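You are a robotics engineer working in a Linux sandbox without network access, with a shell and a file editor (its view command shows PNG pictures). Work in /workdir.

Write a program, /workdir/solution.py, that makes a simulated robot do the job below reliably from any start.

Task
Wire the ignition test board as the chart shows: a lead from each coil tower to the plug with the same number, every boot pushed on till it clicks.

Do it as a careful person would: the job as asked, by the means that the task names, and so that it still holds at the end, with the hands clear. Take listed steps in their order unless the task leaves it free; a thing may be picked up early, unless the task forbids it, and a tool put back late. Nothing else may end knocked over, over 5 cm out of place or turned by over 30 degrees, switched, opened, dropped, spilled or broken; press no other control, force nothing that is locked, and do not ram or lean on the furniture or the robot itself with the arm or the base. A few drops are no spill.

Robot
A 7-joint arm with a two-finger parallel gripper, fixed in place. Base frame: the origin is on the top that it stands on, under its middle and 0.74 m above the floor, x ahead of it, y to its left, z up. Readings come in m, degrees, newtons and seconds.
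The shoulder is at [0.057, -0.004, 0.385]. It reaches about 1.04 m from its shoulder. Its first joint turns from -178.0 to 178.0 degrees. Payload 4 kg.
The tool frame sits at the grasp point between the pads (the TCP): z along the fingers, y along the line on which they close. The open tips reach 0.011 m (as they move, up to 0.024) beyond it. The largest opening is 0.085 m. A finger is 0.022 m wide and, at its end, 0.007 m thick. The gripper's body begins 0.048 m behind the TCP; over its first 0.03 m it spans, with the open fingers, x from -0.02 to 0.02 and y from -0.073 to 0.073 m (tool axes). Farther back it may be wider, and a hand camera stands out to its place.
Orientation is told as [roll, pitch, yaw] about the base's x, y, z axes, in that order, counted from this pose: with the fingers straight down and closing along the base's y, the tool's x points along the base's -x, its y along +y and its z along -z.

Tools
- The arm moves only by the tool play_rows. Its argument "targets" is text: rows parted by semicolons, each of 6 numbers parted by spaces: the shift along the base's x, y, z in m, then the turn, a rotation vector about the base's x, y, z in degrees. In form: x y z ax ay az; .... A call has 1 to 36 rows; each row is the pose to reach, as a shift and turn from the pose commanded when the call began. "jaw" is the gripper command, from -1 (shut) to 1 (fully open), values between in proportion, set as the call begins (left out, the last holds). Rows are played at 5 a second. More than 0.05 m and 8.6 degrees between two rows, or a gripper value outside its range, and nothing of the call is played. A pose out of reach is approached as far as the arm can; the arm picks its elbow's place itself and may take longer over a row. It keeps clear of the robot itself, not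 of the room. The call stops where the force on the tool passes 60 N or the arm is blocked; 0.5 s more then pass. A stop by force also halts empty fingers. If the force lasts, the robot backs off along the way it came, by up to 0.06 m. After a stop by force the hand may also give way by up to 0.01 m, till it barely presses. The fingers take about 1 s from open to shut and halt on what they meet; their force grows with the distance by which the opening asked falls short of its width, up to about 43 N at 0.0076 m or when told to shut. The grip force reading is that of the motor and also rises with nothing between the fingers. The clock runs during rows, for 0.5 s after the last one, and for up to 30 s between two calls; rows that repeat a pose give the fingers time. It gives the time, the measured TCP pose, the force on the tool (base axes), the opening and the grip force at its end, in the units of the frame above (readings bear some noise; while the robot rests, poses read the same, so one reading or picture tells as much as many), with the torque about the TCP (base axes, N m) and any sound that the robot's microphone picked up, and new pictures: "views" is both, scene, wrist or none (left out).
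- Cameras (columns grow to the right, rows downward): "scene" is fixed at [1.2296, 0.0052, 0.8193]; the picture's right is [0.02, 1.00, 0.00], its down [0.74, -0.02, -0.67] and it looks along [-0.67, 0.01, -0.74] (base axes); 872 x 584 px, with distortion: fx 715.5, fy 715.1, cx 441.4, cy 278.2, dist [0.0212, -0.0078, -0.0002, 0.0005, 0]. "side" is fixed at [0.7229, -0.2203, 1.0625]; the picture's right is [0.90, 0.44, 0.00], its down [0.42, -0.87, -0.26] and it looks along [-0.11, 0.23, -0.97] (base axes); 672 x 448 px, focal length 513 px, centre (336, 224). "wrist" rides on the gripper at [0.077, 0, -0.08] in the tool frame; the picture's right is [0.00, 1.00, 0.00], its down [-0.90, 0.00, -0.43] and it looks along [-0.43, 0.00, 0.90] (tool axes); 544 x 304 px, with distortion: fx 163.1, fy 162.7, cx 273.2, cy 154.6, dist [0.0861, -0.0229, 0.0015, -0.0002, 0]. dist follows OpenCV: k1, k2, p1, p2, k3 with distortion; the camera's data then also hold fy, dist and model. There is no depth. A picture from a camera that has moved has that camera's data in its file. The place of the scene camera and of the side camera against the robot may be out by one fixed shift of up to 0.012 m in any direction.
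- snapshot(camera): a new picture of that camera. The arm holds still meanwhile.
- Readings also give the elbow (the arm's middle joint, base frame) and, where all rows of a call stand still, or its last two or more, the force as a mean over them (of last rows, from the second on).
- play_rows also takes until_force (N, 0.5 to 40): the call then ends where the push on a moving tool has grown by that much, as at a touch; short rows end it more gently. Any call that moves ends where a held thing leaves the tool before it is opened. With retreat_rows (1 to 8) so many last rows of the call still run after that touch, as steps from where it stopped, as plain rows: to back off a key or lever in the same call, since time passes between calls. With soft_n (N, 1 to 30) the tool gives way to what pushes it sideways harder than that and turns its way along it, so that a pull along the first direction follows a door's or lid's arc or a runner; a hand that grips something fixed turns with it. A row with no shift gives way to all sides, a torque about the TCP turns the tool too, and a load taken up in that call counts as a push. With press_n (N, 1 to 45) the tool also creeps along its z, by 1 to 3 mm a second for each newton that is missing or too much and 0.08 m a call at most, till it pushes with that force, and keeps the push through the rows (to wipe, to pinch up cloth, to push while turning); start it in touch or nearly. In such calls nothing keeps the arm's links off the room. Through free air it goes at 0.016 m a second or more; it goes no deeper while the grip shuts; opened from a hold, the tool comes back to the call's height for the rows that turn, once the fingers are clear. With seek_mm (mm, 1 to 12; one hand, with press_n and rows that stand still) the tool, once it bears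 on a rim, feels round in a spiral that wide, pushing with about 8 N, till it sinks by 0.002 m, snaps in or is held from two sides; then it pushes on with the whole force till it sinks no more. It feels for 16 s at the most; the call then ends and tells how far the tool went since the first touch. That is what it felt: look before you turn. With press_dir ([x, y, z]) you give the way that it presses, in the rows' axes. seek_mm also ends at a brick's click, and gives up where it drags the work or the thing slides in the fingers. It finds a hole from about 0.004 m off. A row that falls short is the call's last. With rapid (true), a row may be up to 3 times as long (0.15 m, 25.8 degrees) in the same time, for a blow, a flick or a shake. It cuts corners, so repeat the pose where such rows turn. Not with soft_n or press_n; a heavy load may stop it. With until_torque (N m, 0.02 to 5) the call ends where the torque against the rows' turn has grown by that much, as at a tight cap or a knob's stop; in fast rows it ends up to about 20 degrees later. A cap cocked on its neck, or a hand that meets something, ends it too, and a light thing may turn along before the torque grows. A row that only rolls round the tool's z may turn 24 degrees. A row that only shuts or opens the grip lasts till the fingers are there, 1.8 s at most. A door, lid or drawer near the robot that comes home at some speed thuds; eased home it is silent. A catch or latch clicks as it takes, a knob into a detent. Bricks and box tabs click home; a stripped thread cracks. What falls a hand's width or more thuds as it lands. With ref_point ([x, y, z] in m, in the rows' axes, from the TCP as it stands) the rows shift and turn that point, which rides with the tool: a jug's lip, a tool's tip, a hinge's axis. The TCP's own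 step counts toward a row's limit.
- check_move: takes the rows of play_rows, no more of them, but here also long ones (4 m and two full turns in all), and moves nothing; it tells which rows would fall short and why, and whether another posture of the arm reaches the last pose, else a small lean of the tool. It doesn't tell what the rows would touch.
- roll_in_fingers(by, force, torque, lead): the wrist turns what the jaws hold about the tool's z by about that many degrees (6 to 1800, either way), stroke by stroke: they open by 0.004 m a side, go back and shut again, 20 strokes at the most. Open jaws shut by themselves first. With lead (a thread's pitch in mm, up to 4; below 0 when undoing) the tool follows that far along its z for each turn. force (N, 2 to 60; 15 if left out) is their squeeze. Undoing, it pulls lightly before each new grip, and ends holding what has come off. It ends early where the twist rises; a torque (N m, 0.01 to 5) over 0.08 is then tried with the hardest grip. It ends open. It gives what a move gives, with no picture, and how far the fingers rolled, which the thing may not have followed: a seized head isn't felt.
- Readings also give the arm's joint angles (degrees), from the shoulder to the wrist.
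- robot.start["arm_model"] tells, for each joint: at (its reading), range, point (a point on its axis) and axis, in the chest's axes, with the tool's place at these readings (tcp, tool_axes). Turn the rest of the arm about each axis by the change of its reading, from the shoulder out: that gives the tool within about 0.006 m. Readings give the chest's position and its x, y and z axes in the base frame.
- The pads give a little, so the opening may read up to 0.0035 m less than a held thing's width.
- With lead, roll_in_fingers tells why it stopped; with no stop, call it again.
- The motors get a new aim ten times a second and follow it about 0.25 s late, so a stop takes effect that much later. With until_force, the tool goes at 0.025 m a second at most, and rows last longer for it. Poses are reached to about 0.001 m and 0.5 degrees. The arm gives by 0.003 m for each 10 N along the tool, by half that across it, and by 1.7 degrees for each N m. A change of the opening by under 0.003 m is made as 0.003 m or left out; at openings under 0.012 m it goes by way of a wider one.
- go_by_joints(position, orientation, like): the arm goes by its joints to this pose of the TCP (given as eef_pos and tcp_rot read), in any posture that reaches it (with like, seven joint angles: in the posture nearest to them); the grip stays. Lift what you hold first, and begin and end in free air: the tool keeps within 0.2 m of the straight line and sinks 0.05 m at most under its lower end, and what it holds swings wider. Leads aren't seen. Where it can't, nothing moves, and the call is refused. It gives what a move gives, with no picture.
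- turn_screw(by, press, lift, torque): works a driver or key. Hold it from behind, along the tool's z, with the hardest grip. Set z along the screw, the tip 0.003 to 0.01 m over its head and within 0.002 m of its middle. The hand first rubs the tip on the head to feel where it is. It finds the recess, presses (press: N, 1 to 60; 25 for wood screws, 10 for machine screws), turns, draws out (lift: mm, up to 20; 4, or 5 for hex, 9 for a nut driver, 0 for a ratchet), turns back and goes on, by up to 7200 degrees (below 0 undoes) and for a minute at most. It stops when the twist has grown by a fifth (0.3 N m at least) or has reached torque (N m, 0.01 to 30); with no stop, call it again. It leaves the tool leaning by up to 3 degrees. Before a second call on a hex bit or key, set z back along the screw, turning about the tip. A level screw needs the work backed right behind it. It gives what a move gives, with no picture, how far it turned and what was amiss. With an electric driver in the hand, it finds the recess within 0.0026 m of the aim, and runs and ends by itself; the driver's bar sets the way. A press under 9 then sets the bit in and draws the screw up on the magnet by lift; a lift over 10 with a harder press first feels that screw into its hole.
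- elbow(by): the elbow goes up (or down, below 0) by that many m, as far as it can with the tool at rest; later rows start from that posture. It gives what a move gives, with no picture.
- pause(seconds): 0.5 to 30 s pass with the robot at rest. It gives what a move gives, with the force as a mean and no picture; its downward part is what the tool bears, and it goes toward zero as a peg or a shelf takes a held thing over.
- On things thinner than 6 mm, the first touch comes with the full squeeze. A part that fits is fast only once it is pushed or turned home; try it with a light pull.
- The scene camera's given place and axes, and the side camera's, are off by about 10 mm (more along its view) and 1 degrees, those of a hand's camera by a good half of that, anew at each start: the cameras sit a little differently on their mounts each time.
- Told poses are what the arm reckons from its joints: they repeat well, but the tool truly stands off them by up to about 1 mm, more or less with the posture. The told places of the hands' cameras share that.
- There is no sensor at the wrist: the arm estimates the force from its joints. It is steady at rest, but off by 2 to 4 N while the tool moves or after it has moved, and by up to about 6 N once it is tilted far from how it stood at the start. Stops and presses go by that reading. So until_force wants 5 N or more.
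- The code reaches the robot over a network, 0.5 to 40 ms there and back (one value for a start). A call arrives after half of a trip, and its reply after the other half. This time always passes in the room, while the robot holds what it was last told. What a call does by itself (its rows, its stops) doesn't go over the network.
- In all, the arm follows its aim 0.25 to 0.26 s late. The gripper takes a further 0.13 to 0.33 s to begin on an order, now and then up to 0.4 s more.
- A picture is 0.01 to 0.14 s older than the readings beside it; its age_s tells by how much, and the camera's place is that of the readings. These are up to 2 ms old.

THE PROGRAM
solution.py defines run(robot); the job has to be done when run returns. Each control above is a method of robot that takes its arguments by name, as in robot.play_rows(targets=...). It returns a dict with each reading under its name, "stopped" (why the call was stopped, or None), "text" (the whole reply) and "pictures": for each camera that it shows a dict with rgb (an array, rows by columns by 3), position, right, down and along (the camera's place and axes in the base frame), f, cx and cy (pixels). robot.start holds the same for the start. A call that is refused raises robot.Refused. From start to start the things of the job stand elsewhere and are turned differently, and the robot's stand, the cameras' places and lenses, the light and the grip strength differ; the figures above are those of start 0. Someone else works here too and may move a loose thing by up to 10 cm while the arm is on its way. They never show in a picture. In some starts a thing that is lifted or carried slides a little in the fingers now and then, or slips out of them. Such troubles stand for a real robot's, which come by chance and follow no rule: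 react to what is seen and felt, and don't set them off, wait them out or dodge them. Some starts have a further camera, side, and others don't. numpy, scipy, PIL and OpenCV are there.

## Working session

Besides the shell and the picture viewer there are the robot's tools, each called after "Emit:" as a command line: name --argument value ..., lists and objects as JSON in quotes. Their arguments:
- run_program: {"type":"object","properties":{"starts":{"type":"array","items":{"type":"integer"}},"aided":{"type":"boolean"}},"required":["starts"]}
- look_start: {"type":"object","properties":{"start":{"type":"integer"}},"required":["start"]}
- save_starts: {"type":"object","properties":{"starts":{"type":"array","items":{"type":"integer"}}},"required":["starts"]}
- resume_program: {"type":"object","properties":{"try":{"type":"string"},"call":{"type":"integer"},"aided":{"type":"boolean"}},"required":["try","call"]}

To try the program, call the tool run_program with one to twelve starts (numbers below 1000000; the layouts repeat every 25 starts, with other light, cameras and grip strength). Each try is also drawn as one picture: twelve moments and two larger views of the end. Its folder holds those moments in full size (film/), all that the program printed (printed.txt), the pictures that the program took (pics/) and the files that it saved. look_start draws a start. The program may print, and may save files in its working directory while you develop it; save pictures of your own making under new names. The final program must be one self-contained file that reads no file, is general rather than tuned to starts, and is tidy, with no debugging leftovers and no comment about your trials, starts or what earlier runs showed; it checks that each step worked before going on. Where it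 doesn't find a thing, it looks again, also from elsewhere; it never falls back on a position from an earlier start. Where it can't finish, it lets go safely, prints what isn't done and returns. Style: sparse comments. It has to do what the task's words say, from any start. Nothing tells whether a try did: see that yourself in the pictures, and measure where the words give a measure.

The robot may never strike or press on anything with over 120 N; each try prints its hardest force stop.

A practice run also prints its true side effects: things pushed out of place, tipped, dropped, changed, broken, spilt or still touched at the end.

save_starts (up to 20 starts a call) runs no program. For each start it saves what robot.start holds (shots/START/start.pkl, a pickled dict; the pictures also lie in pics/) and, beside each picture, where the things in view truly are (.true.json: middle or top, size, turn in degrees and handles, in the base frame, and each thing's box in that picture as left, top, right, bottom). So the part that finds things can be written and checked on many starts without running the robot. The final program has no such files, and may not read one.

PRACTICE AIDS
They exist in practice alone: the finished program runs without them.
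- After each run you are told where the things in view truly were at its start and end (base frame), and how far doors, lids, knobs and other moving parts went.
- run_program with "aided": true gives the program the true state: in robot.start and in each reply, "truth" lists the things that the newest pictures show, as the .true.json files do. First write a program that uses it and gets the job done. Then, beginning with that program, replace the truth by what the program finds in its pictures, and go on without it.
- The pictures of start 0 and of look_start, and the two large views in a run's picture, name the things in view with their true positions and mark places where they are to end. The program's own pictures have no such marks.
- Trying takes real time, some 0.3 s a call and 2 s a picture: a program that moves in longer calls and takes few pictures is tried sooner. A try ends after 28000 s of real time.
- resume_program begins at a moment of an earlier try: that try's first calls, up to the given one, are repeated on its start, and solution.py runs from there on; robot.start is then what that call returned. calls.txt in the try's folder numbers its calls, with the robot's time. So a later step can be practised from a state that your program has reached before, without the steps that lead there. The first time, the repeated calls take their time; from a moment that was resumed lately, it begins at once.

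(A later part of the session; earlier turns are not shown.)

```bash
cd /workdir && cat src/6_plan.py
```

```text
SEAT_DEPTH = {"grey": 0.0175, "black": 0.033}
GRIP_PLACES = {"grey": (0.016, 0.021), "black": (0.024, 0.034, 0.044)}
GRIP_SLANTS = [(np.radians(slant), side) for side, slants in ((1, (15, 25, 35, 45, 52)), (-1, (5, 15, 25)))
               for slant in slants]
CABLE_SLANTS = [(side * np.radians(slant), side) for side in (1, -1) for slant in (-20, 0, 20, 35, 48, 60)]
APPROACH, RETREAT, HOVER, LIFT = 0.06, 0.14, 0.05, 0.07
# The black boot of a lead that hangs from its upright grey boot is this far aside and below.
HANG_ASIDE, HANG_DROP = 0.1, 0.25
TETHER = 0.36

Grasp = namedtuple("Grasp", "position R opening approach lifted")
Choice = namedtuple("Choice", "cost grasp grip yaw hovering spot")
Plan = namedtuple("Plan", "cost grasp way choice")
NO_PLAN = Plan(np.inf, None, None, None)


def cheapest(options, default=None):
    return min(options, key=lambda option: option[0], default=default)


def hand_axes(axis, outward, slant, side):
    """Tool axes for a hold across an axis from one side of it; side 1 has the camera toward the axis' head."""
    cos, sin = np.cos(slant)[..., None], np.sin(slant)[..., None]
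    return frame(sin * axis - cos * outward, np.asarray(side)[..., None] * (cos * axis + sin * outward))


def curl_of(line):
    """1 where a line turns to the left, seen from above, and -1 where it turns to the right."""
    steps = np.diff(line, axis=0)
    return np.sign(np.cross(steps[:-1], steps[1:])[:, 2].sum() + 1e-12)


class Grip:
    """Where a boot sits in the tool frame, and the side to which its cable bends."""

    def __init__(self, boot, curl, position, R):
        self.kind = boot.kind
        self.mouth, self.tail, self.axis = (boot.mouth - position) @ R, (boot.tail - position) @ R, boot.axis @ R
        self.bend = curl * unit(np.cross(boot.axis, UP)) @ R

    def spheres(self):
        line = self.mouth - np.arange(0.008, BOOT_LENGTH[self.kind], 0.012)[:, None] * self.axis
        return np.vstack([hand_spheres(2 * BOOT_RADIUS[self.kind]),
                          np.column_stack([line, np.full(len(line), BOOT_RADIUS[self.kind])])])

    def upright(self, mouth, yaw):
        """The tool poses that hold the boot upright with its mouth at a point."""
        R = frame(-UP, heading(yaw)) @ frame(self.axis, np.array([0.0, 1.0, 0.0])).T
        return mouth - R @ self.mouth, R

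    def hanging(self, R):
        """The side on which the rest of the lead hangs from the upright boot."""
        return level(level(R @ self.bend) + 0.27 * level(R[..., 2]))

    def winding(self, position, R, anchor):
        """How far the hand is on the side of the boot to which the cable runs to its fixed end."""
        axis, z = R @ self.axis, R[..., 2]
        outward, halfway = unit(dot(z, axis)[..., None] * axis - z), unit(axis - UP)
        side = outward - 2 * dot(outward, halfway)[..., None] * halfway
        return over(dot(side, level(anchor - position)) - 0.15)


def reaching(world, kin, position, R, shifts):
    """For each pose its best postures after some shifts, and its worst strain over them."""
    q, strain = kin.postures(position, R)
    q, strain = q[np.arange(len(q)), strain.argmin(1)], np.where(np.isfinite(strain.min(1)), 0, np.inf)
    postures = []
    for shift in shifts:
        moved, error = kin.follow(q, position + shift, R, 6)
        clear = world.gaps(kin.link_points(moved), kin.LINK_RADIUS).min(-1) > 0.04
        strain = np.maximum(strain, np.where(clear & (error < 0.001), kin.strain(moved), np.inf))
        postures.append(moved)
    return postures, strain


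def crowding(world, spheres, position, R, shifts, least):
    """The cost of the hand's nearness to other things, over a few shifts of each pose."""
    points = np.stack([spheres_at(spheres, position + shift, R) for shift in shifts], 1)
    gap = world.gaps(points, spheres[:, 3])
    body = gap[..., spheres[:, 2] < -0.015].min((1, 2))
    cost = np.where(gap.min((1, 2)) > least, 100 * over(0.013 - body), np.inf)
    return cost + 10 * brushing(points, spheres[:, 3], world.cable, 0.004).sum(1)


def insertions(world, kin, grip, seat):
    """The ways to push a held boot onto its seat: their costs, turns about the vertical and hovering postures."""
    yaws = np.radians(np.arange(0, 360, 12))
    position, R = grip.upright(seat, yaws)
    shifts = [-back * R[..., 2] for back in (0, 0.025, APPROACH)] + [0.02 * UP, HOVER * UP]
    cost = crowding(world, hand_spheres(2 * BOOT_RADIUS[grip.kind] + 0.01), position, R, shifts, 0.001)
    free = np.isfinite(cost)
    postures, strain = reaching(world, kin, position[free], R[free], [HOVER * UP, shifts[2][free], -0.005 * UP])
    good = np.isfinite(strain)
    return (cost[free] + strain)[good], yaws[free][good], postures[0][good]


def find_grasps(world, kin, centres, axes, radius, slants):
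    """The grasps of a round part at some places and slants: each with its cost, and the place and slant it uses."""
    rolls = np.radians(np.arange(0, 360, 12))
    place, shape, roll = grid(range(len(centres)), range(len(slants)), range(len(rolls))).T
    slant, side = np.array(slants)[shape].T
    R = hand_axes(axes[place], apply(frame(axes, UP + 1e-3 * world.back)[place], heading(rolls[roll])), slant, side)
    openings = 2 * radius + np.array([0.016, 0.009])
    shut, opened = hand_spheres(2 * radius), [hand_spheres(opening) for opening in openings]
    tips = np.vstack([s[s[:, 2] > 0.015] for s in (shut, opened[0])])
    depth = np.full(len(R), 0.014)
    for _ in range(5):
        position = centres[place] - depth[:, None] * R[..., 2]
        depth += over(0.0012 - world.gaps(spheres_at(tips, position, R), tips[:, 3]).min(1))
    bite = (tip_reach(2 * radius) - depth) * np.cos(slant) + PAD_HALF_WIDTH * np.abs(np.sin(slant))
    bite -= 0.0048 if radius > CABLE_RADIUS else 0
    keep = np.flatnonzero((bite > 0) & (R[:, 2, 2] < 0.1))
    position, R = (centres[place] - depth[:, None] * R[..., 2])[keep], R[keep]
    costs = []
    for opening, spheres in zip(openings, opened):
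        cost = crowding(world, spheres, position, R, [-back * R[..., 2] for back in (0, 0.02, APPROACH)], 0.0005)
        fingers = np.vstack([s[s[:, 2] > -0.015] for s in (spheres, shut)])
        caught = brushing(spheres_at(fingers, position, R), fingers[:, 3], world.cable, 0.001)
        costs.append(cost + 90 * caught + 70 * (openings[0] - opening))
    cost = np.min(costs, axis=0) + 350 * over(0.0045 - bite[keep])
    cost += 0.3 * crowding(world, shut, position, R, [share * LIFT * UP for share in (0, 0.5, 1)], 0.0005)
    free = np.flatnonzero(np.isfinite(cost))
    (approach, lifted, _), strain = reaching(world, kin, position[free], R[free],
                                             [-APPROACH * R[free][..., 2], LIFT * UP, 0 * UP])
    opening = openings[np.argmin(costs, axis=0)]
    return [(cost[i] + strain[k], Grasp(position[i], R[i], opening[i], approach[k], lifted[k]), place[keep[i]], shape[keep[i]])
            for k, i in enumerate(free) if np.isfinite(strain[k])]


def landings(world, seat):
    """Open spots on the robot's side for the free boot of a lead that is fixed at this seat, and their costs."""
    angle, length = grid(np.radians(np.arange(0, 360, 10)), np.arange(0.2, 0.31, 0.02)).T
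    spots = seat * [1, 1, 0] + length[:, None] * heading(angle)
    body = spots[:, None] - np.array([0.02, 0.07])[:, None] * heading(angle)[:, None]
    cost = 0.6 * world.ground_cost(body).sum(1) + 120 * (length - 0.25) ** 2
    cost += 25 * over(0.14 - (spots - world.board.origin) @ world.near)
    cost += 25 * brushing(body[:, 1:] + np.array([0.08, 0.14, 0.2])[:, None] * UP, 0.03, world.arches, 0.02)
    best = np.argsort(cost)[:min(40, np.isfinite(cost).sum())]
    return spots[best], cost[best]


def landing_costs(grip, yaws, seat, spots, costs):
    """For each turn of the hand and each spot, the cost of leaving the free boot there."""
    R, toward = grip.upright(seat, yaws)[1], level(spots - seat)
    agrees = grip.hanging(R) @ toward.T
    return costs + 2 * (1 - agrees) + 8 * over(0.7 - agrees) + 6 * over(-level(R[..., 2]) @ toward.T - 0.35)


def fitting_choices(world, kin, boot, seat, anchor, noise):
    """The likeliest grasps and insertions for a boot; anchor is the tail of the lead's other boot if that is on."""
    line = world.lines[boot]
    places = np.array(GRIP_PLACES[boot.kind])[:, None]
    grasps = find_grasps(world.without(line[:3], [boot]), kin, boot.mouth - places * boot.axis,
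                         np.tile(boot.axis, (len(places), 1)), boot.radius, GRIP_SLANTS)
    rest = world.lifted(boot)
    spots, spot_costs = landings(rest, seat)
    choices, best, known = [], np.inf, {}
    for cost, grasp, *kind in sorted(grasps, key=lambda option: option[0]):
        if cost > best + 1:
            break
        grip = Grip(boot, curl_of(line), grasp.position, grasp.R)
        if tuple(kind) not in known:
            known[tuple(kind)] = insertions(rest, kin, grip, seat)
        costs, yaws, hovering = known[tuple(kind)]
        costs = (cost + noise() + costs + 0.2 * norm(grasp.lifted - hovering))[:, None]
        if anchor is None:
            costs = costs + landing_costs(grip, yaws, seat, spots, spot_costs)
        else:
            costs += 8 * (grip.winding(*grasp[:2], anchor) + grip.winding(*grip.upright(seat, yaws), anchor))[:, None]
        for i in np.argsort(costs.min(1))[:4] if costs.size else ():
            spot = spots[costs[i].argmin()] if anchor is None else None
            choices.append(Choice(costs[i].min(), grasp, grip, yaws[i], hovering[i], spot))
            best = min(best, choices[-1].cost)
    return sorted(choices, key=lambda choice: choice.cost)


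def hanging_hazard(world, length):
    """The cost of dragging a hanging lead over the bench or through what stands on it, or of holding it past the edge."""
    def hazard(places, axes):
        column = places[..., None, :] - np.linspace(0.3, 1, 5)[:, None] * length * UP
        cost = 3 * brushing(column, 0.045, world.arches, 0.02).sum(1)
        cost += 3 * over(0.04 - blocks_distance(world.board.to_local(column[..., -1, :]) - 0.03 * UP)).sum(1)
        cost += over(0.08 - world.room_distance(column)).sum((1, 2)) + over(axes[..., 2, 2] + 0.2).sum(1)
        cost += 2 * over(-0.16 - world.board.to_local(places)[..., 1]).sum(1)
        return cost + 50 * (norm(np.diff(places[..., :2], axis=1)) * over(length + 0.06 - places[:, 1:, 2])).sum(1)

    return hazard


def tether_hazard(world, anchor, length, grip=None):
    """The cost of pulling a cable taut, of dragging it through the arches and of winding it round the hand."""
    def hazard(places, axes):
        ends = places + axes @ grip.tail if grip else places
        stretch = norm(ends - anchor)
        cost = 25 * over(stretch - np.maximum(length, stretch[:, :1])).sum(1)
        share = np.linspace(0.25, 0.85, 5)[:, None]
        line = anchor + share * (ends[..., None, :] - anchor) + 0.07 * np.sin(np.pi * share) * UP
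        cost += 1.5 * (brushing(line, 0.0, world.arches, 0.02) * ramp(ends[..., 2], 0.4, 0.15)).sum(1)
        return cost + 0.6 * grip.winding(ends, axes, anchor).sum(1) if grip else cost

    return hazard


def first_carry(world, kin, choice, seat):
    """Lets the lead hang over its spot, sets its free boot down there and goes on to the tower."""
    grip, spheres = choice.grip, choice.grip.spheres()
    hover, R = grip.upright(seat + HOVER * UP, choice.yaw)
    low = choice.spot - HANG_ASIDE * grip.hanging(R) + (HANG_DROP - 0.03) * UP - R @ grip.mouth
    q = kin.follow(choice.hovering, low, R, 12)[0]
    rising, cost = along(world, kin, q, low + np.linspace(0, 0.12, 4)[:, None] * UP, R, spheres, 0.01)
    if not np.isfinite(cost):
        return np.inf, None
    before, lifting = best_way(world, kin, choice.grasp.lifted, rising[-1], spheres, (0.3, 0.38, 0.46),
                               hanging_hazard(world, HANG_DROP))
    after, onward = best_way(world, kin, rising[0], choice.hovering, spheres, (0, 0.2, 0.26),
                             tether_hazard(world, choice.spot + 0.07 * UP, TETHER - 0.05))
    if lifting is None or onward is None:
        return np.inf, None
    return cost + 0.5 * (before + after), np.vstack([lifting, rising[-2:0:-1], onward])


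def second_carry(world, kin, choice, anchor):
    cost, way = best_way(world, kin, choice.grasp.lifted, choice.hovering, choice.grip.spheres(),
                         (0.17, 0.22, 0.27, 0.32, 0.37), tether_hazard(world, anchor, TETHER, choice.grip))
    return 0.5 * cost, way


def plan_fitting(world, kin, boot, seat, anchor, noise):
    """The best whole plan for taking a boot to its seat, out of a few unlike choices."""
    rest, best, tried = world.lifted(boot), NO_PLAN, []
    for choice in fitting_choices(world, kin, boot, seat, anchor, noise):
        if choice.cost > best.cost - 1.5 or len(tried) >= (8 if best is NO_PLAN else 5):
            break
        postures = np.r_[choice.grasp.lifted, choice.hovering]
        if all(norm(postures - other) > 0.55 for other in tried):
            tried.append(postures)
            cost, way = first_carry(rest, kin, choice, seat) if anchor is None else second_carry(rest, kin, choice, anchor)
            best = cheapest([best, Plan(choice.cost + cost, choice.grasp, way, choice)])
    return best


def best_curl(world, kin, seat):
    """The cost of seating the grey boot of a lead that lies well, and the way that such a lead has to curl."""
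    spots, spot_costs = landings(world, seat)
    boot = Boot("grey", GRIP_PLACES["grey"][1] * world.near, world.near)
    options = [(np.inf, 1)]
    for slant, side in GRIP_SLANTS:
        R = hand_axes(boot.axis, UP, slant, side)
        grips = {curl: Grip(boot, curl, -0.016 * R[:, 2], R) for curl in (1, -1)}
        costs, yaws, _ = insertions(world, kin, grips[1], seat)
        options += [((costs[:, None] + landing_costs(grip, yaws, seat, spots, spot_costs)).min(initial=np.inf), curl)
                    for curl, grip in grips.items()]
    return cheapest(options)


def cable_grasps(world, kin, boot, wanted, leeway, noise):
    """A few unlike grasps of a cable near a wanted distance from its boot: cost, grasp, distance and way along it."""
    line = world.lines[boot]
    lengths = np.r_[0, np.cumsum(norm(np.diff(line, axis=0)))]
    seen = world.cable.query(line)[0] < 0.004
    places = np.array([i for i in range(3, len(line) - 3, 1 + int(leeway / 0.08))
                       if seen[i - 1:i + 2].all() and abs(lengths[i] - wanted) < leeway])
    if len(places) == 0:
        return []
    centres = np.array([world.cloud[norm(world.cloud - line[i]) < 0.0075].mean(0) for i in places])
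    costs = 1.5 * np.abs(lengths[places] - wanted) / leeway + 400 * over(-centres[:, 2])
    costs += 6 * over(-0.2 - world.board.to_local(centres)[:, 1])
    centres[:, 2] = np.maximum(centres[:, 2], CABLE_RADIUS + 0.0005)
    axes = unit(line[places + 2] - line[places - 2])
    options = [(cost + costs[i] + 3 * abs(grasp.R[2, 1]) + noise(), grasp, lengths[places[i]], axes[i])
               for cost, grasp, i, _ in find_grasps(world.without(line), kin, centres, axes, CABLE_RADIUS, CABLE_SLANTS)]
    kept = []
    for option in sorted(options, key=lambda option: option[0]):
        if len(kept) < 4 and all(norm(option[1].lifted - other[1].lifted) > 0.5 for other in kept):
            kept.append(option)
    return kept


def plan_laying(world, kin, grasp, stations, R, costs, heights, hazard):
    """Out of some rows of positions that lay a held cable down, the best one with the way to its beginning."""
    spheres = hand_spheres(0.025)
    (q,), strain = reaching(world, kin, stations[-1], R, [0 * UP])
    costs = costs + strain + 0.2 * norm(q - grasp.lifted)
    best = np.argsort(costs)[:min(60, np.isfinite(costs).sum())]
    rising, cost = along(world, kin, q[best], stations[::-1, best], R[best], spheres, 0.004)
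    cost += costs[best] - strain[best]
    plans = [NO_PLAN]
    for i in np.argsort(cost)[:min(3, np.isfinite(cost).sum())]:
        extra, way = best_way(world, kin, grasp.lifted, rising[i, -1], spheres, heights, hazard)
        if way is not None:
            plans.append(Plan(cost[i] + 0.5 * extra, grasp, np.vstack([way, rising[i, -2::-1]]), None))
    return cheapest(plans)


def lying_places(world, kin, grey_leg, black_leg):
    """Places on the robot's side for a folded lead: its bend, the way from its boots to there, and the costs."""
    x, y, angle = grid(np.arange(0.18, 0.51, 0.03), np.arange(-0.19, 0.1, 0.03), np.radians(np.arange(0, 360, 15))).T
    bends, ways = world.board.origin + x[:, None] * world.near + y[:, None] * world.back, heading(angle)
    sides = np.array([-0.035, 0.035])[:, None, None] * np.cross(UP, ways)[:, None, None]
    body = bends[:, None, None] + sides - np.linspace(0, max(grey_leg, black_leg), 8)[:, None] * ways[:, None, None]
    local = world.board.to_local(body)
    grey = bends - (grey_leg - 0.02) * ways
    cost = world.ground_cost(grey[:, None] + sides[:, :, 0]).mean(1) + 5 * over(-0.13 - local[..., 1]).sum((1, 2))
    cost += 8 * over(0.03 - world.boot_distance(body + 0.01 * UP)).sum((1, 2))
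    cost += 6 * brushing(body, 0.015, world.cable, 0).sum(1) + 4 * over(0.04 - blocks_distance(local)).sum((1, 2))
    fits = (blocks_distance(local) > 0.01) & (world.room_distance(body + 0.07 * UP) > 0.03) & (local[..., 1] > -0.21)
    cost[~(fits & (np.abs(local[..., 0]) < 0.55)).all((1, 2))] = np.inf
    best = np.argsort(cost)[:min(200, np.isfinite(cost).sum())]
    bends, ways, grey, cost = bends[best], ways[best], grey[best], cost[best]
    for slant in np.radians([35, 48]):
        R = hand_axes(-ways, UP, slant, 1)
        position = grey + 0.011 * UP - 0.017 * R[..., 2]
        strain = reaching(world, kin, position, R, [0 * UP, LIFT * UP])[1]
        strain += crowding(world, hand_spheres(0.04), position, R, [0.01 * UP, LIFT * UP, -APPROACH * R[..., 2]], 0)
        cost += 0.6 * np.minimum(strain, 4)
    return bends, ways, cost


def plan_fetch(world, kin, boot, curl, noise):
    """Takes a lead by its middle and lays it on the robot's side, curling the given way from its grey boot."""
    rest, best = world.lifted(boot), NO_PLAN
    for cost, grasp, held, axis in cable_grasps(world, kin, boot, CABLE_LENGTH / 2, 0.06, noise):
        if cost > best.cost - 3:
            break
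        if boot.kind == "black":
            held, axis = CABLE_LENGTH - held, -axis
        legs = held + BOOT_LENGTH["grey"] - 0.025, CABLE_LENGTH - held + BOOT_LENGTH["black"] - 0.025
        bends, ways, costs = lying_places(rest, kin, *legs)
        R = frame(UP, curl * np.cross(UP, ways)) @ frame(UP, axis).T @ grasp.R
        righting = np.cross(UP, R[..., 2])
        R = np.vstack([turn(share * righting) @ R for share in (0, 0.4, 0.8)])
        costs = np.concatenate([costs + 1.5 * share ** 2 * dot(righting, righting) for share in (0, 0.4, 0.8)])
        bends, ways, hang = np.tile(bends, (3, 1)), np.tile(ways, (3, 1)), max(legs)
        curve = np.array([[1.07, 1.22], [1.03, 1.0], [0.8, 0.85], [0.52, 0.62], [0.24, 0.36], [0, 0.13]]) * hang
        stations = bends - curve[:, :1, None] * ways + curve[:, 1:, None] * UP
        plan = plan_laying(rest, kin, grasp, stations, R, cost + costs, hang + np.array([0.07, 0.16, 0.26, 0.35]),
                           hanging_hazard(rest, hang))
        best = cheapest([best, plan])
    return best


def plan_drag(world, kin, boot, noise):
    """Draws a lead that can't be taken by its middle over the bench, to where it lies in easy reach."""
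    rest, best = world.lifted(boot), NO_PLAN
    line = world.lines[boot]
    outline = np.vstack([boot.mouth, line[::3]]) * [1, 1, 0]
    shifts = grid(np.arange(-0.24, 0.25, 0.04), np.arange(-0.24, 0.25, 0.04), [0])
    for cost, grasp, _, _ in cable_grasps(world, kin, boot, 0.15, 0.3, noise):
        shift, angle = grid(range(len(shifts)), np.radians([-30, 0, 30])).T
        low, turns = grasp.position + shifts[shift.astype(int)], turn(angle[:, None] * UP)
        body = low[:, None] + (outline - grasp.position) @ transposed(turns)
        costs = cost + np.minimum(rest.ground_cost(body), 8).mean(1) + angle ** 2 + 3 * norm(low - grasp.position)
        costs += 40 * over(0.06 - norm(low - grasp.position))
        fits = (blocks_distance(rest.board.to_local(body)) > 0.015) & (rest.room_distance(body + 0.03 * UP) > 0.02)
        costs[~fits.all(1) | ((low - rest.board.origin) @ rest.near * ((boot.middle - rest.board.origin) @ rest.near) < 0)] = np.inf
        stations = low + np.array([LIFT, 0.01])[:, None, None] * UP
        best = cheapest([best, plan_laying(rest, kin, grasp, stations, turns @ grasp.R, costs, (0,), None)])
    return best


def plan_shift(world, kin, fixed, noise):
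    """Takes a half fitted lead by its cable and lays its free boot on an open spot, pointing away from the other."""
    rest, best = world.lifted(fixed), NO_PLAN
    spots, spot_costs = landings(rest, fixed.mouth)
    for cost, grasp, held, axis in cable_grasps(world, kin, fixed, CABLE_LENGTH - 0.08, 0.12, noise):
        if cost > best.cost - 3:
            break
        hang = CABLE_LENGTH - held + BOOT_LENGTH[OTHER[fixed.kind]]
        spot, dip, roll = grid(range(len(spots)), np.radians([15, 35, 55]), np.radians([-35, 0, 35])).T
        spot = spot.astype(int)
        outward = level(spots[spot] - fixed.mouth)
        onward = np.cos(dip)[:, None] * outward - np.sin(dip)[:, None] * UP
        R = turn(roll[:, None] * onward) @ frame(onward, UP) @ frame(axis, -grasp.R[:, 2]).T
        R = R @ grasp.R
        low = spots[spot] - 0.85 * hang * unit(onward - 0.4 * UP)
        stations = low + np.array([0.1, 0.05, 0])[:, None, None] * UP
        costs = cost + spot_costs[spot] + roll ** 2 + 40 * over(norm(stations[0] - fixed.tail) - 0.8 * held)
        hanging, tether = hanging_hazard(rest, hang), tether_hazard(rest, fixed.tail, 0.8 * held)
        plan = plan_laying(rest, kin, grasp, stations, R, costs, hang + np.array([0.04, 0.1, 0.16]),
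                           lambda *way: hanging(*way) + tether(*way))
        best = cheapest([best, plan])
    return best
```

```bash
cd /workdir && cat src/1_geom.py src/2_arm.py
```

```text
"""Wires the ignition test board: grey boots on the coil towers, black boots on the plugs."""
import copy
import itertools
from collections import namedtuple

import cv2
import numpy as np
from scipy import ndimage
from scipy.optimize import least_squares, minimize
from scipy.spatial import cKDTree
from scipy.spatial.transform import Rotation

UP = np.array([0.0, 0.0, 1.0])
TOOL_DOWN = np.diag([-1.0, 1.0, -1.0])

# Board frame: origin on the bench under the coil's middle, x along the rail, y toward the chart.
TOWERS = np.array([[x, y, 0.078] for y in (0.0285, -0.0285) for x in (-0.03, 0.03)])
PLUGS = np.array([[x, -0.1186, 0.079] for x in (-0.105, -0.035, 0.035, 0.105)])
BRASS = np.vstack([TOWERS, [0.1241, -0.002, 0.0235]])
PLATE = (-0.17, 0.17, -0.167, 0.073, 0.007)
RAIL = (-0.1336, 0.1336, -0.152, -0.1025, 0.03)
COIL = (-0.073, 0.073, -0.052, 0.052, 0.05)
COIL_EARS = (-0.087, 0.087, -0.014, 0.014, 0.042)
BLOCK = (0.104, 0.144, -0.0215, 0.018, 0.0195)
STRAP = (0.118, 0.13, -0.1025, -0.0215, 0.01)
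CHART_HALF_WIDTH, CHART_DEPTH, CHART_HEIGHT, CHART_LEAN = 0.21, 0.193, 0.265, np.radians(27)


class Unfinished(Exception):
    """The job cannot be carried on."""


def unit(v):
    v = np.asarray(v, float)
    return v / np.maximum(np.linalg.norm(v, axis=-1, keepdims=True), 1e-12)


def dot(a, b):
    return np.sum(a * b, axis=-1)


def norm(v):
    return np.linalg.norm(v, axis=-1)


def level(v):
    return unit(v * [1, 1, 0])


def over(value):
    return np.maximum(value, 0)


def ramp(value, low, high):
    return np.clip((value - low) / (high - low), 0, 1)


def turn(rotvec):
    rotvec = np.asarray(rotvec, float)
    return Rotation.from_rotvec(rotvec.reshape(-1, 3)).as_matrix().reshape(rotvec.shape + (3,))


def rotvec_of(R):
    return Rotation.from_matrix(R.reshape(-1, 3, 3)).as_rotvec().reshape(R.shape[:-1])


def transposed(R):
    return np.swapaxes(R, -1, -2)


def apply(R, v):
    return (R @ np.asarray(v, float)[..., None])[..., 0]


def frame(z, x):
    z, x = np.broadcast_arrays(unit(z), x)
    x = unit(x - z * dot(z, x)[..., None])
    return np.stack([x, np.cross(z, x), z], axis=-1)


def heading(angle):
    angle = np.asarray(angle, float)
    return np.stack([np.cos(angle), np.sin(angle), np.zeros_like(angle)], axis=-1)


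def grid(*axes):
    return np.stack(np.meshgrid(*axes, indexing="ij"), axis=-1).reshape(-1, len(axes))


def sample(image, uv):
    """Bilinear values of an image at any array of pixel positions."""
    flat = np.asarray(uv, np.float32).reshape(-1, 2)
    padded = np.pad(flat, ((0, -len(flat) % 1024 or 1024), (0, 0))).reshape(-1, 1024, 2)
    out = cv2.remap(image, padded, None, cv2.INTER_LINEAR, borderMode=cv2.BORDER_REPLICATE)
    return out.reshape((-1,) + image.shape[2:])[:len(flat)].reshape(uv.shape[:-1] + image.shape[2:])


class Place:
    """A frame on the bench top."""

    def __init__(self, x, y, yaw):
        self.pose = np.array([x, y, yaw], float)
        self.origin = np.array([x, y, 0.0])
        self.yaw = yaw
        self.R = turn(UP * yaw)

    def to_base(self, points):
        return np.asarray(points, float) @ self.R.T + self.origin

    def to_local(self, points):
        return (np.asarray(points, float) - self.origin) @ self.R


class View:
    """A picture with its camera, optionally corrected for the camera's mounting error."""

    def __init__(self, picture, error=np.zeros(6)):
        self.picture = picture
        self.rgb = picture["rgb"]
        told = frame(picture["along"], np.asarray(picture["right"], float))
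        self.position = picture["position"] + told @ error[:3]
        self.R = told @ turn(error[3:])
        self.focal = np.array([picture["f"], picture.get("fy", picture["f"])])
        self.centre = np.array([picture["cx"], picture["cy"]])
        self.dist = np.asarray(picture.get("dist", np.zeros(5)), float)
        self.size = np.array(self.rgb.shape[1::-1])

    def project(self, points):
        """Pixel positions, and whether each lies in the picture."""
        local = (points - self.position) @ self.R
        depth = np.maximum(local[..., 2], 1e-3)
        x, y = local[..., 0] / depth, local[..., 1] / depth
        r2 = x * x + y * y
        ahead = (local[..., 2] > 0.02) & (r2 < 3.2)
        r2 = np.minimum(r2, 3.2)
        k1, k2, p1, p2, k3 = self.dist
        gain = 1 + r2 * (k1 + r2 * (k2 + r2 * k3))
        u = x * gain + 2 * p1 * x * y + p2 * (r2 + 2 * x * x)
        v = y * gain + 2 * p2 * x * y + p1 * (r2 + 2 * y * y)
        uv = np.clip(np.stack([u, v], axis=-1) * self.focal + self.centre, -5000, 5000)
        return uv, ahead & np.all((uv > 1) & (uv < self.size - 2), axis=-1)

    def sees(self, points):
        return self.project(points)

    def rays(self, uv):
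        K = np.array([[self.focal[0], 0, self.centre[0]], [0, self.focal[1], self.centre[1]], [0, 0, 1]])
        flat = np.asarray(uv, float).reshape(-1, 1, 2)
        xy = cv2.undistortPointsIter(flat, K, self.dist, None, None, (3, 30, 1e-6)).reshape(-1, 2)
        return np.column_stack([xy, np.ones(len(xy))]) @ self.R.T

    def on_level(self, uv, z):
        rays = self.rays(uv)
        return self.position + rays * (z - self.position[2]) / np.minimum(rays[:, 2:], -1e-3)

    def log_colour(self, blur):
        return np.log(cv2.GaussianBlur(self.rgb.astype(np.float32), (0, 0), blur) + 10)
CAMERA_AT = np.array([0.077, 0.0, -0.08])
CAMERA_AXES = np.column_stack([[0, 1, 0], unit([-0.9028, 0, -0.43]), unit([-0.43, 0, 0.9028])])
PAD_HALF_WIDTH = 0.011
FULL_OPENING = 0.085


def tip_reach(opening):
    return np.sqrt(0.0575 ** 2 - (opening / 2 - 0.0057) ** 2) - 0.033


def hand_spheres(opening):
    """Spheres (x, y, z, radius) in the tool frame that cover the hand and wrist."""
    side, tip = opening / 2, tip_reach(opening)
    joint = tip - 0.0445
    crank = np.array([0.058 + 0.1 * side, -0.062 - 0.5 * side])
    knuckle = np.array([side + 0.025, joint - 0.007])
    finger = [(x, side + 0.0035, tip - back, 0.0042) for x in (-0.008, 0.008) for back in (0.003, 0.012, 0.022, 0.032)]
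    finger += [(0, side + 0.0035, tip - 0.003, 0.0042), (0, side + 0.009, tip - 0.027, 0.008),
               (0, *(crank + knuckle) / 2, 0.012), (0, *crank, 0.013), (0, 0.04, -0.08, 0.016)]
    for x in (-1, 1):
        finger += [(0.01 * x, side + 0.011, joint, 0.01), (0.005 * x, *knuckle, 0.01),
                   (0.012 * x, 0.7 * side + 0.01, 0.7 * joint - 0.023, 0.009)]
    finger = np.array(finger)
    body = [(0, y, -0.066, 0.02) for y in (-0.018, 0, 0.018)]
    body += [(0, 0, -0.103, 0.04), (0, 0, -0.135, 0.042), (-0.041, 0, -0.087, 0.025), (-0.041, 0, -0.11, 0.025),
             (0.08, 0, -0.088, 0.022), (0.055, 0, -0.108, 0.014), (0.058, 0.023, -0.155, 0.027),
             (0.058, -0.023, -0.155, 0.027)]
    body += [(0, 0, z, 0.048) for z in (-0.175, -0.22, -0.265, -0.309)]
    return np.vstack([finger, finger * [1, -1, 1, 1], body])


def spheres_at(spheres, position, R):
    return spheres[:, :3] @ transposed(R) + position[..., None, :]


def zyz(R):
    return np.stack([np.arctan2(R[..., 1, 2], R[..., 0, 2]), np.arccos(np.clip(R[..., 2, 2], -1, 1)),
                     np.arctan2(R[..., 2, 1], -R[..., 2, 0])], axis=-1)


def flipped(angles):
    """The other set of z-y-z angles for the same turn."""
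    return (angles * [1, -1, 1] + [0, np.pi, 0]) % (2 * np.pi) - np.pi


class Kinematics:
    LINK_RADIUS = 0.05

    def __init__(self, start):
        model = start["arm_model"]
        axes, origin = np.array(start["chest axes"]).T, np.array(start["chest position"])
        self.at = np.radians(model["at"])
        self.low, self.high = np.radians(model["range"]).T
        self.points = np.array(model["point"]) @ axes.T + origin
        self.axes = unit(np.array(model["axis"]) @ axes.T)
        self.tcp = axes @ model["tcp"] + origin
        self.tool = frame(axes @ model["tool_axes"][2], axes @ model["tool_axes"][0])
        self.cross = np.array([np.cross(np.eye(3), axis) for axis in self.axes])
        tcp, self.tool_at_zero, points, _ = self.forward(np.zeros(7))
        self.shoulder = np.r_[points[0, :2], points[1, 2]]
        self.upper, self.lower, self.hand = np.diff([points[1, 2], points[3, 2], points[5, 2], tcp[2]])

    def forward(self, q):
        """Tool position and axes, and each joint's point and axis."""
        angle = (q - self.at)[..., None, None]
        steps = np.eye(3) + np.sin(angle) * self.cross + (1 - np.cos(angle)) * (self.cross @ self.cross)
        R, shift = np.broadcast_to(np.eye(3), q.shape[:-1] + (3, 3)), 0
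        points, axes = [], []
        for i in range(7):
            points.append(R @ self.points[i] + shift)
            axes.append(R @ self.axes[i])
            R = R @ steps[..., i, :, :]
            shift = points[-1] - R @ self.points[i]
        return R @ self.tcp + shift, R @ self.tool, np.stack(points, -2), np.stack(axes, -2)

    def follow(self, q, position, R, rounds=3):
        """The postures nearest to q that reach the poses, and what is left of the error."""
        for step in range(rounds + 1):
            tcp, tool, points, axes = self.forward(q)
            error = np.concatenate([position - tcp, 0.3 * rotvec_of(R @ transposed(tool))], -1)
            if step == rounds:
                return q, norm(error)
            J = np.concatenate([np.cross(axes, tcp[..., None, :] - points), 0.3 * axes], -1)
            J_inverse = J @ np.linalg.inv(transposed(J) @ J + 1e-4 * np.eye(6))
            inward = 0.15 * (np.maximum(self.low + 0.2 - q, 0) - np.maximum(q - self.high + 0.2, 0))
            change = inward + apply(J_inverse, error - apply(transposed(J), inward))
            change /= np.maximum(1, np.abs(change).max(-1, keepdims=True) / 0.25)
            q = np.clip(q + change, self.low + 0.02, self.high - 0.02)

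    def postures(self, position, R):
        """Postures for each pose over a range of elbow places, with their strain; infinite where out of reach."""
        swing = np.radians([0, -12, 12, -25, 25, -40, 40, -55, 55])
        reach = position - self.hand * R[..., 2] - self.shoulder
        length = norm(reach)
        a, b = self.upper, self.lower
        bend = np.arccos(np.clip((length ** 2 - a * a - b * b) / (2 * a * b), -1, 1))
        lean = np.arccos(reach[..., 2] / length) - np.arctan2(b * np.sin(bend), a + b * np.cos(bend))
        sideways = np.array([0.0, 1.0, 0.0])
        upper = turn(np.arctan2(reach[..., 1], reach[..., 0])[..., None] * UP) @ turn(lean[..., None] * sideways)
        upper = turn(swing[:, None] * unit(reach)[..., None, :]) @ upper[..., None, :, :]
        lower = upper @ turn(bend[..., None] * sideways)[..., None, :, :]
        shoulder = zyz(upper)
        shoulder = np.where(np.abs(shoulder[..., 2:]) > 2.0, flipped(shoulder), shoulder)
        wrist = zyz(transposed(lower) @ (R @ self.tool_at_zero.T)[..., None, :, :])
        wrist = np.where((np.abs(wrist[..., :1]) > 1.7) & (wrist[..., 1:2] < 0.45), flipped(wrist), wrist)
        bends = np.broadcast_to(bend[..., None, None], shoulder.shape[:-1] + (1,))
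        q = np.concatenate([shoulder * [1, 1, -1], bends, wrist * [-1, 1, -1]], -1)
        return q, self.strain(q) + 0.4 * swing ** 2

    def strain(self, q):
        """Grows toward the joint limits, the stretched arm and the straight wrist."""
        room = np.minimum(q - self.low, self.high - q)
        room[..., 3::2] = np.minimum(q[..., 3::2] - [0.2, -0.65], room[..., 3::2])
        cost = (np.maximum(0.45 - room, 0) ** 2).sum(-1) * 6 + 0.1 * q[..., 2] ** 2 + 0.03 * q[..., 4] ** 2
        cost += 0.7 * ramp(q[..., 5], 0.5, 0.1)
        return np.where(room.min(-1) > 0.06, cost, np.inf)

    def link_points(self, q):
        points = self.forward(q)[2]
        share = np.array([0.0, 0.2, 0.4, 0.6, 0.8])[:, None]
        elbow = points[..., 3:4, :]
        return np.concatenate([elbow + share * (points[..., 5:6, :] - elbow),
                               elbow + share[1:3] * (points[..., 1:2, :] - elbow)], -2)


def straight(poses, step=0.03, angle=6.0):
    """Positions and axes in even steps through the given poses, without the first."""
    positions, axes = [], []
    for (p0, R0), (p1, R1) in zip(poses, poses[1:]):
        rotvec = rotvec_of(R1 @ R0.T)
        count = int(max(1, np.ceil(norm(p1 - p0) / step), np.ceil(np.degrees(norm(rotvec)) / angle)))
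        share = np.arange(1, count + 1)[:, None] / count
        positions.append(p0 + share * (p1 - p0))
        axes.append(turn(share * rotvec) @ R0)
    return np.concatenate(positions), np.concatenate(axes)


class Arm:
    """Moves the robot, keeps track of the commanded pose and counts the sounds."""

    def __init__(self, robot):
        self.robot = robot
        self.kin = Kinematics(robot.start)
        self.clicks = self.pops = 0
        self.note(robot.start)

    def note(self, reply):
        self.position = np.array(reply["eef_pos"])
        self.R = Rotation.from_euler("xyz", reply["tcp_rot"], degrees=True).as_matrix() @ TOOL_DOWN
        self.aim = self.position, self.R
        self.q = np.radians(reply["joint angles"])
        self.force = np.array(reply["contact_force"])
        self.opening = reply["grip_width"]
        self.stopped = bool(reply.get("stopped"))
        heard = " ".join(line for line in reply["text"].splitlines() if line.startswith("heard"))
        self.clicks += "snap" in heard or "click" in heard
        self.pops += "pop" in heard

    def play(self, positions, axes, **options):
        """Plays the poses as rows; False where the arm was stopped or fell short."""
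        for first in range(0, len(positions), 36):
            p, R = positions[first:first + 36], axes[first:first + 36]
            rows = np.hstack([p - self.aim[0], np.degrees(rotvec_of(R @ self.aim[1].T))])
            reply = self.robot.play_rows(targets=";".join(" ".join(f"{v:.5f}" for v in row) for row in rows), **options)
            self.note(reply)
            if self.stopped or "out of reach" in reply["text"]:
                return False
            if norm(self.force) > 10 and "press_n" not in options:
                self.aim = p[-1], R[-1]
        return True

    def move(self, position, R=None, step=0.03, angle=6.0, **options):
        return self.play(*straight([self.aim, (position, self.aim[1] if R is None else R)], step, angle), **options)

    def stand(self, rows, **options):
        self.play(np.tile(self.aim[0], (rows, 1)), np.tile(self.aim[1], (rows, 1, 1)), **options)

    def set_opening(self, opening):
        self.stand(6, jaw=float(np.clip(2 * opening / FULL_OPENING - 1, -1, 1)))

    def take_posture(self, goal):
        """Goes by the joints to a posture with about the present tool pose, in steps that keep the tool near it."""
        position, R = self.kin.forward(goal)[:2]
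        angles = Rotation.from_matrix(R @ TOOL_DOWN).as_euler("xyz", degrees=True)
        for q in np.linspace(self.q, goal, 2 + int(np.abs(goal - self.q).max() / 0.4))[1:]:
            like = np.degrees(self.kin.follow(q, position, R)[0])
            try:
                self.note(self.robot.go_by_joints(position=position.tolist(), orientation=angles.tolist(),
                                                  like=like.tolist()))
            except self.robot.Refused:
                return False
            if self.stopped:
                return False
        return True

    def follow(self, way, step, angle):
        """Follows a line of postures; True if to its end, and the part of it that was covered."""
        fine = np.concatenate([np.linspace(a, b, 8, endpoint=False) for a, b in zip(way, way[1:])] + [way[-1:]])
        positions, axes = self.kin.forward(fine)[:2]
        effort = np.maximum(norm(np.diff(positions, axis=0)) / step,
                            np.degrees(norm(rotvec_of(axes[1:] @ transposed(axes[:-1])))) / angle)
        effort = np.r_[0, np.cumsum(effort)] / 0.85
        marks = np.searchsorted(effort, np.linspace(0, effort[-1], int(effort[-1]) + 2) - 1e-9)
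        way, positions, axes = fine[marks], positions[marks], axes[marks]
        done, last, pops = 0, len(way) - 1, self.pops
        while done < last:
            part = np.array_split(np.arange(done + 1, last + 1), (last - done) // 15 + 1)[0]
            moved = self.play(*straight([self.aim, *zip(positions[part], axes[part])], 0.048, 8.4))
            miss = norm(positions[part] - self.position) + 0.2 * norm(rotvec_of(axes[part] @ self.R.T))
            done = part[-1] if moved else part[miss.argmin()]
            if self.stopped or norm(self.force) > 14 or self.pops > pops or miss.min() > 0.06:
                return False, way[:done + 1]
            drifted = np.abs(self.q - way[done]).max() > 0.3
            if (drifted or not moved) and not self.take_posture(way[done]):
                return False, way[:done + 1]
        return True, way

    def run(self, way, step=0.045, angle=8.0):
        """Follows a line of postures, and goes back to its beginning where it cannot get through."""
        through, covered = self.follow(way, step, angle)
        if not through:
            self.follow(covered[::-1], 0.03, 6.0)
        return through

    def snapshot(self, camera):
        return self.robot.snapshot(camera=camera)["pictures"][camera]
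```

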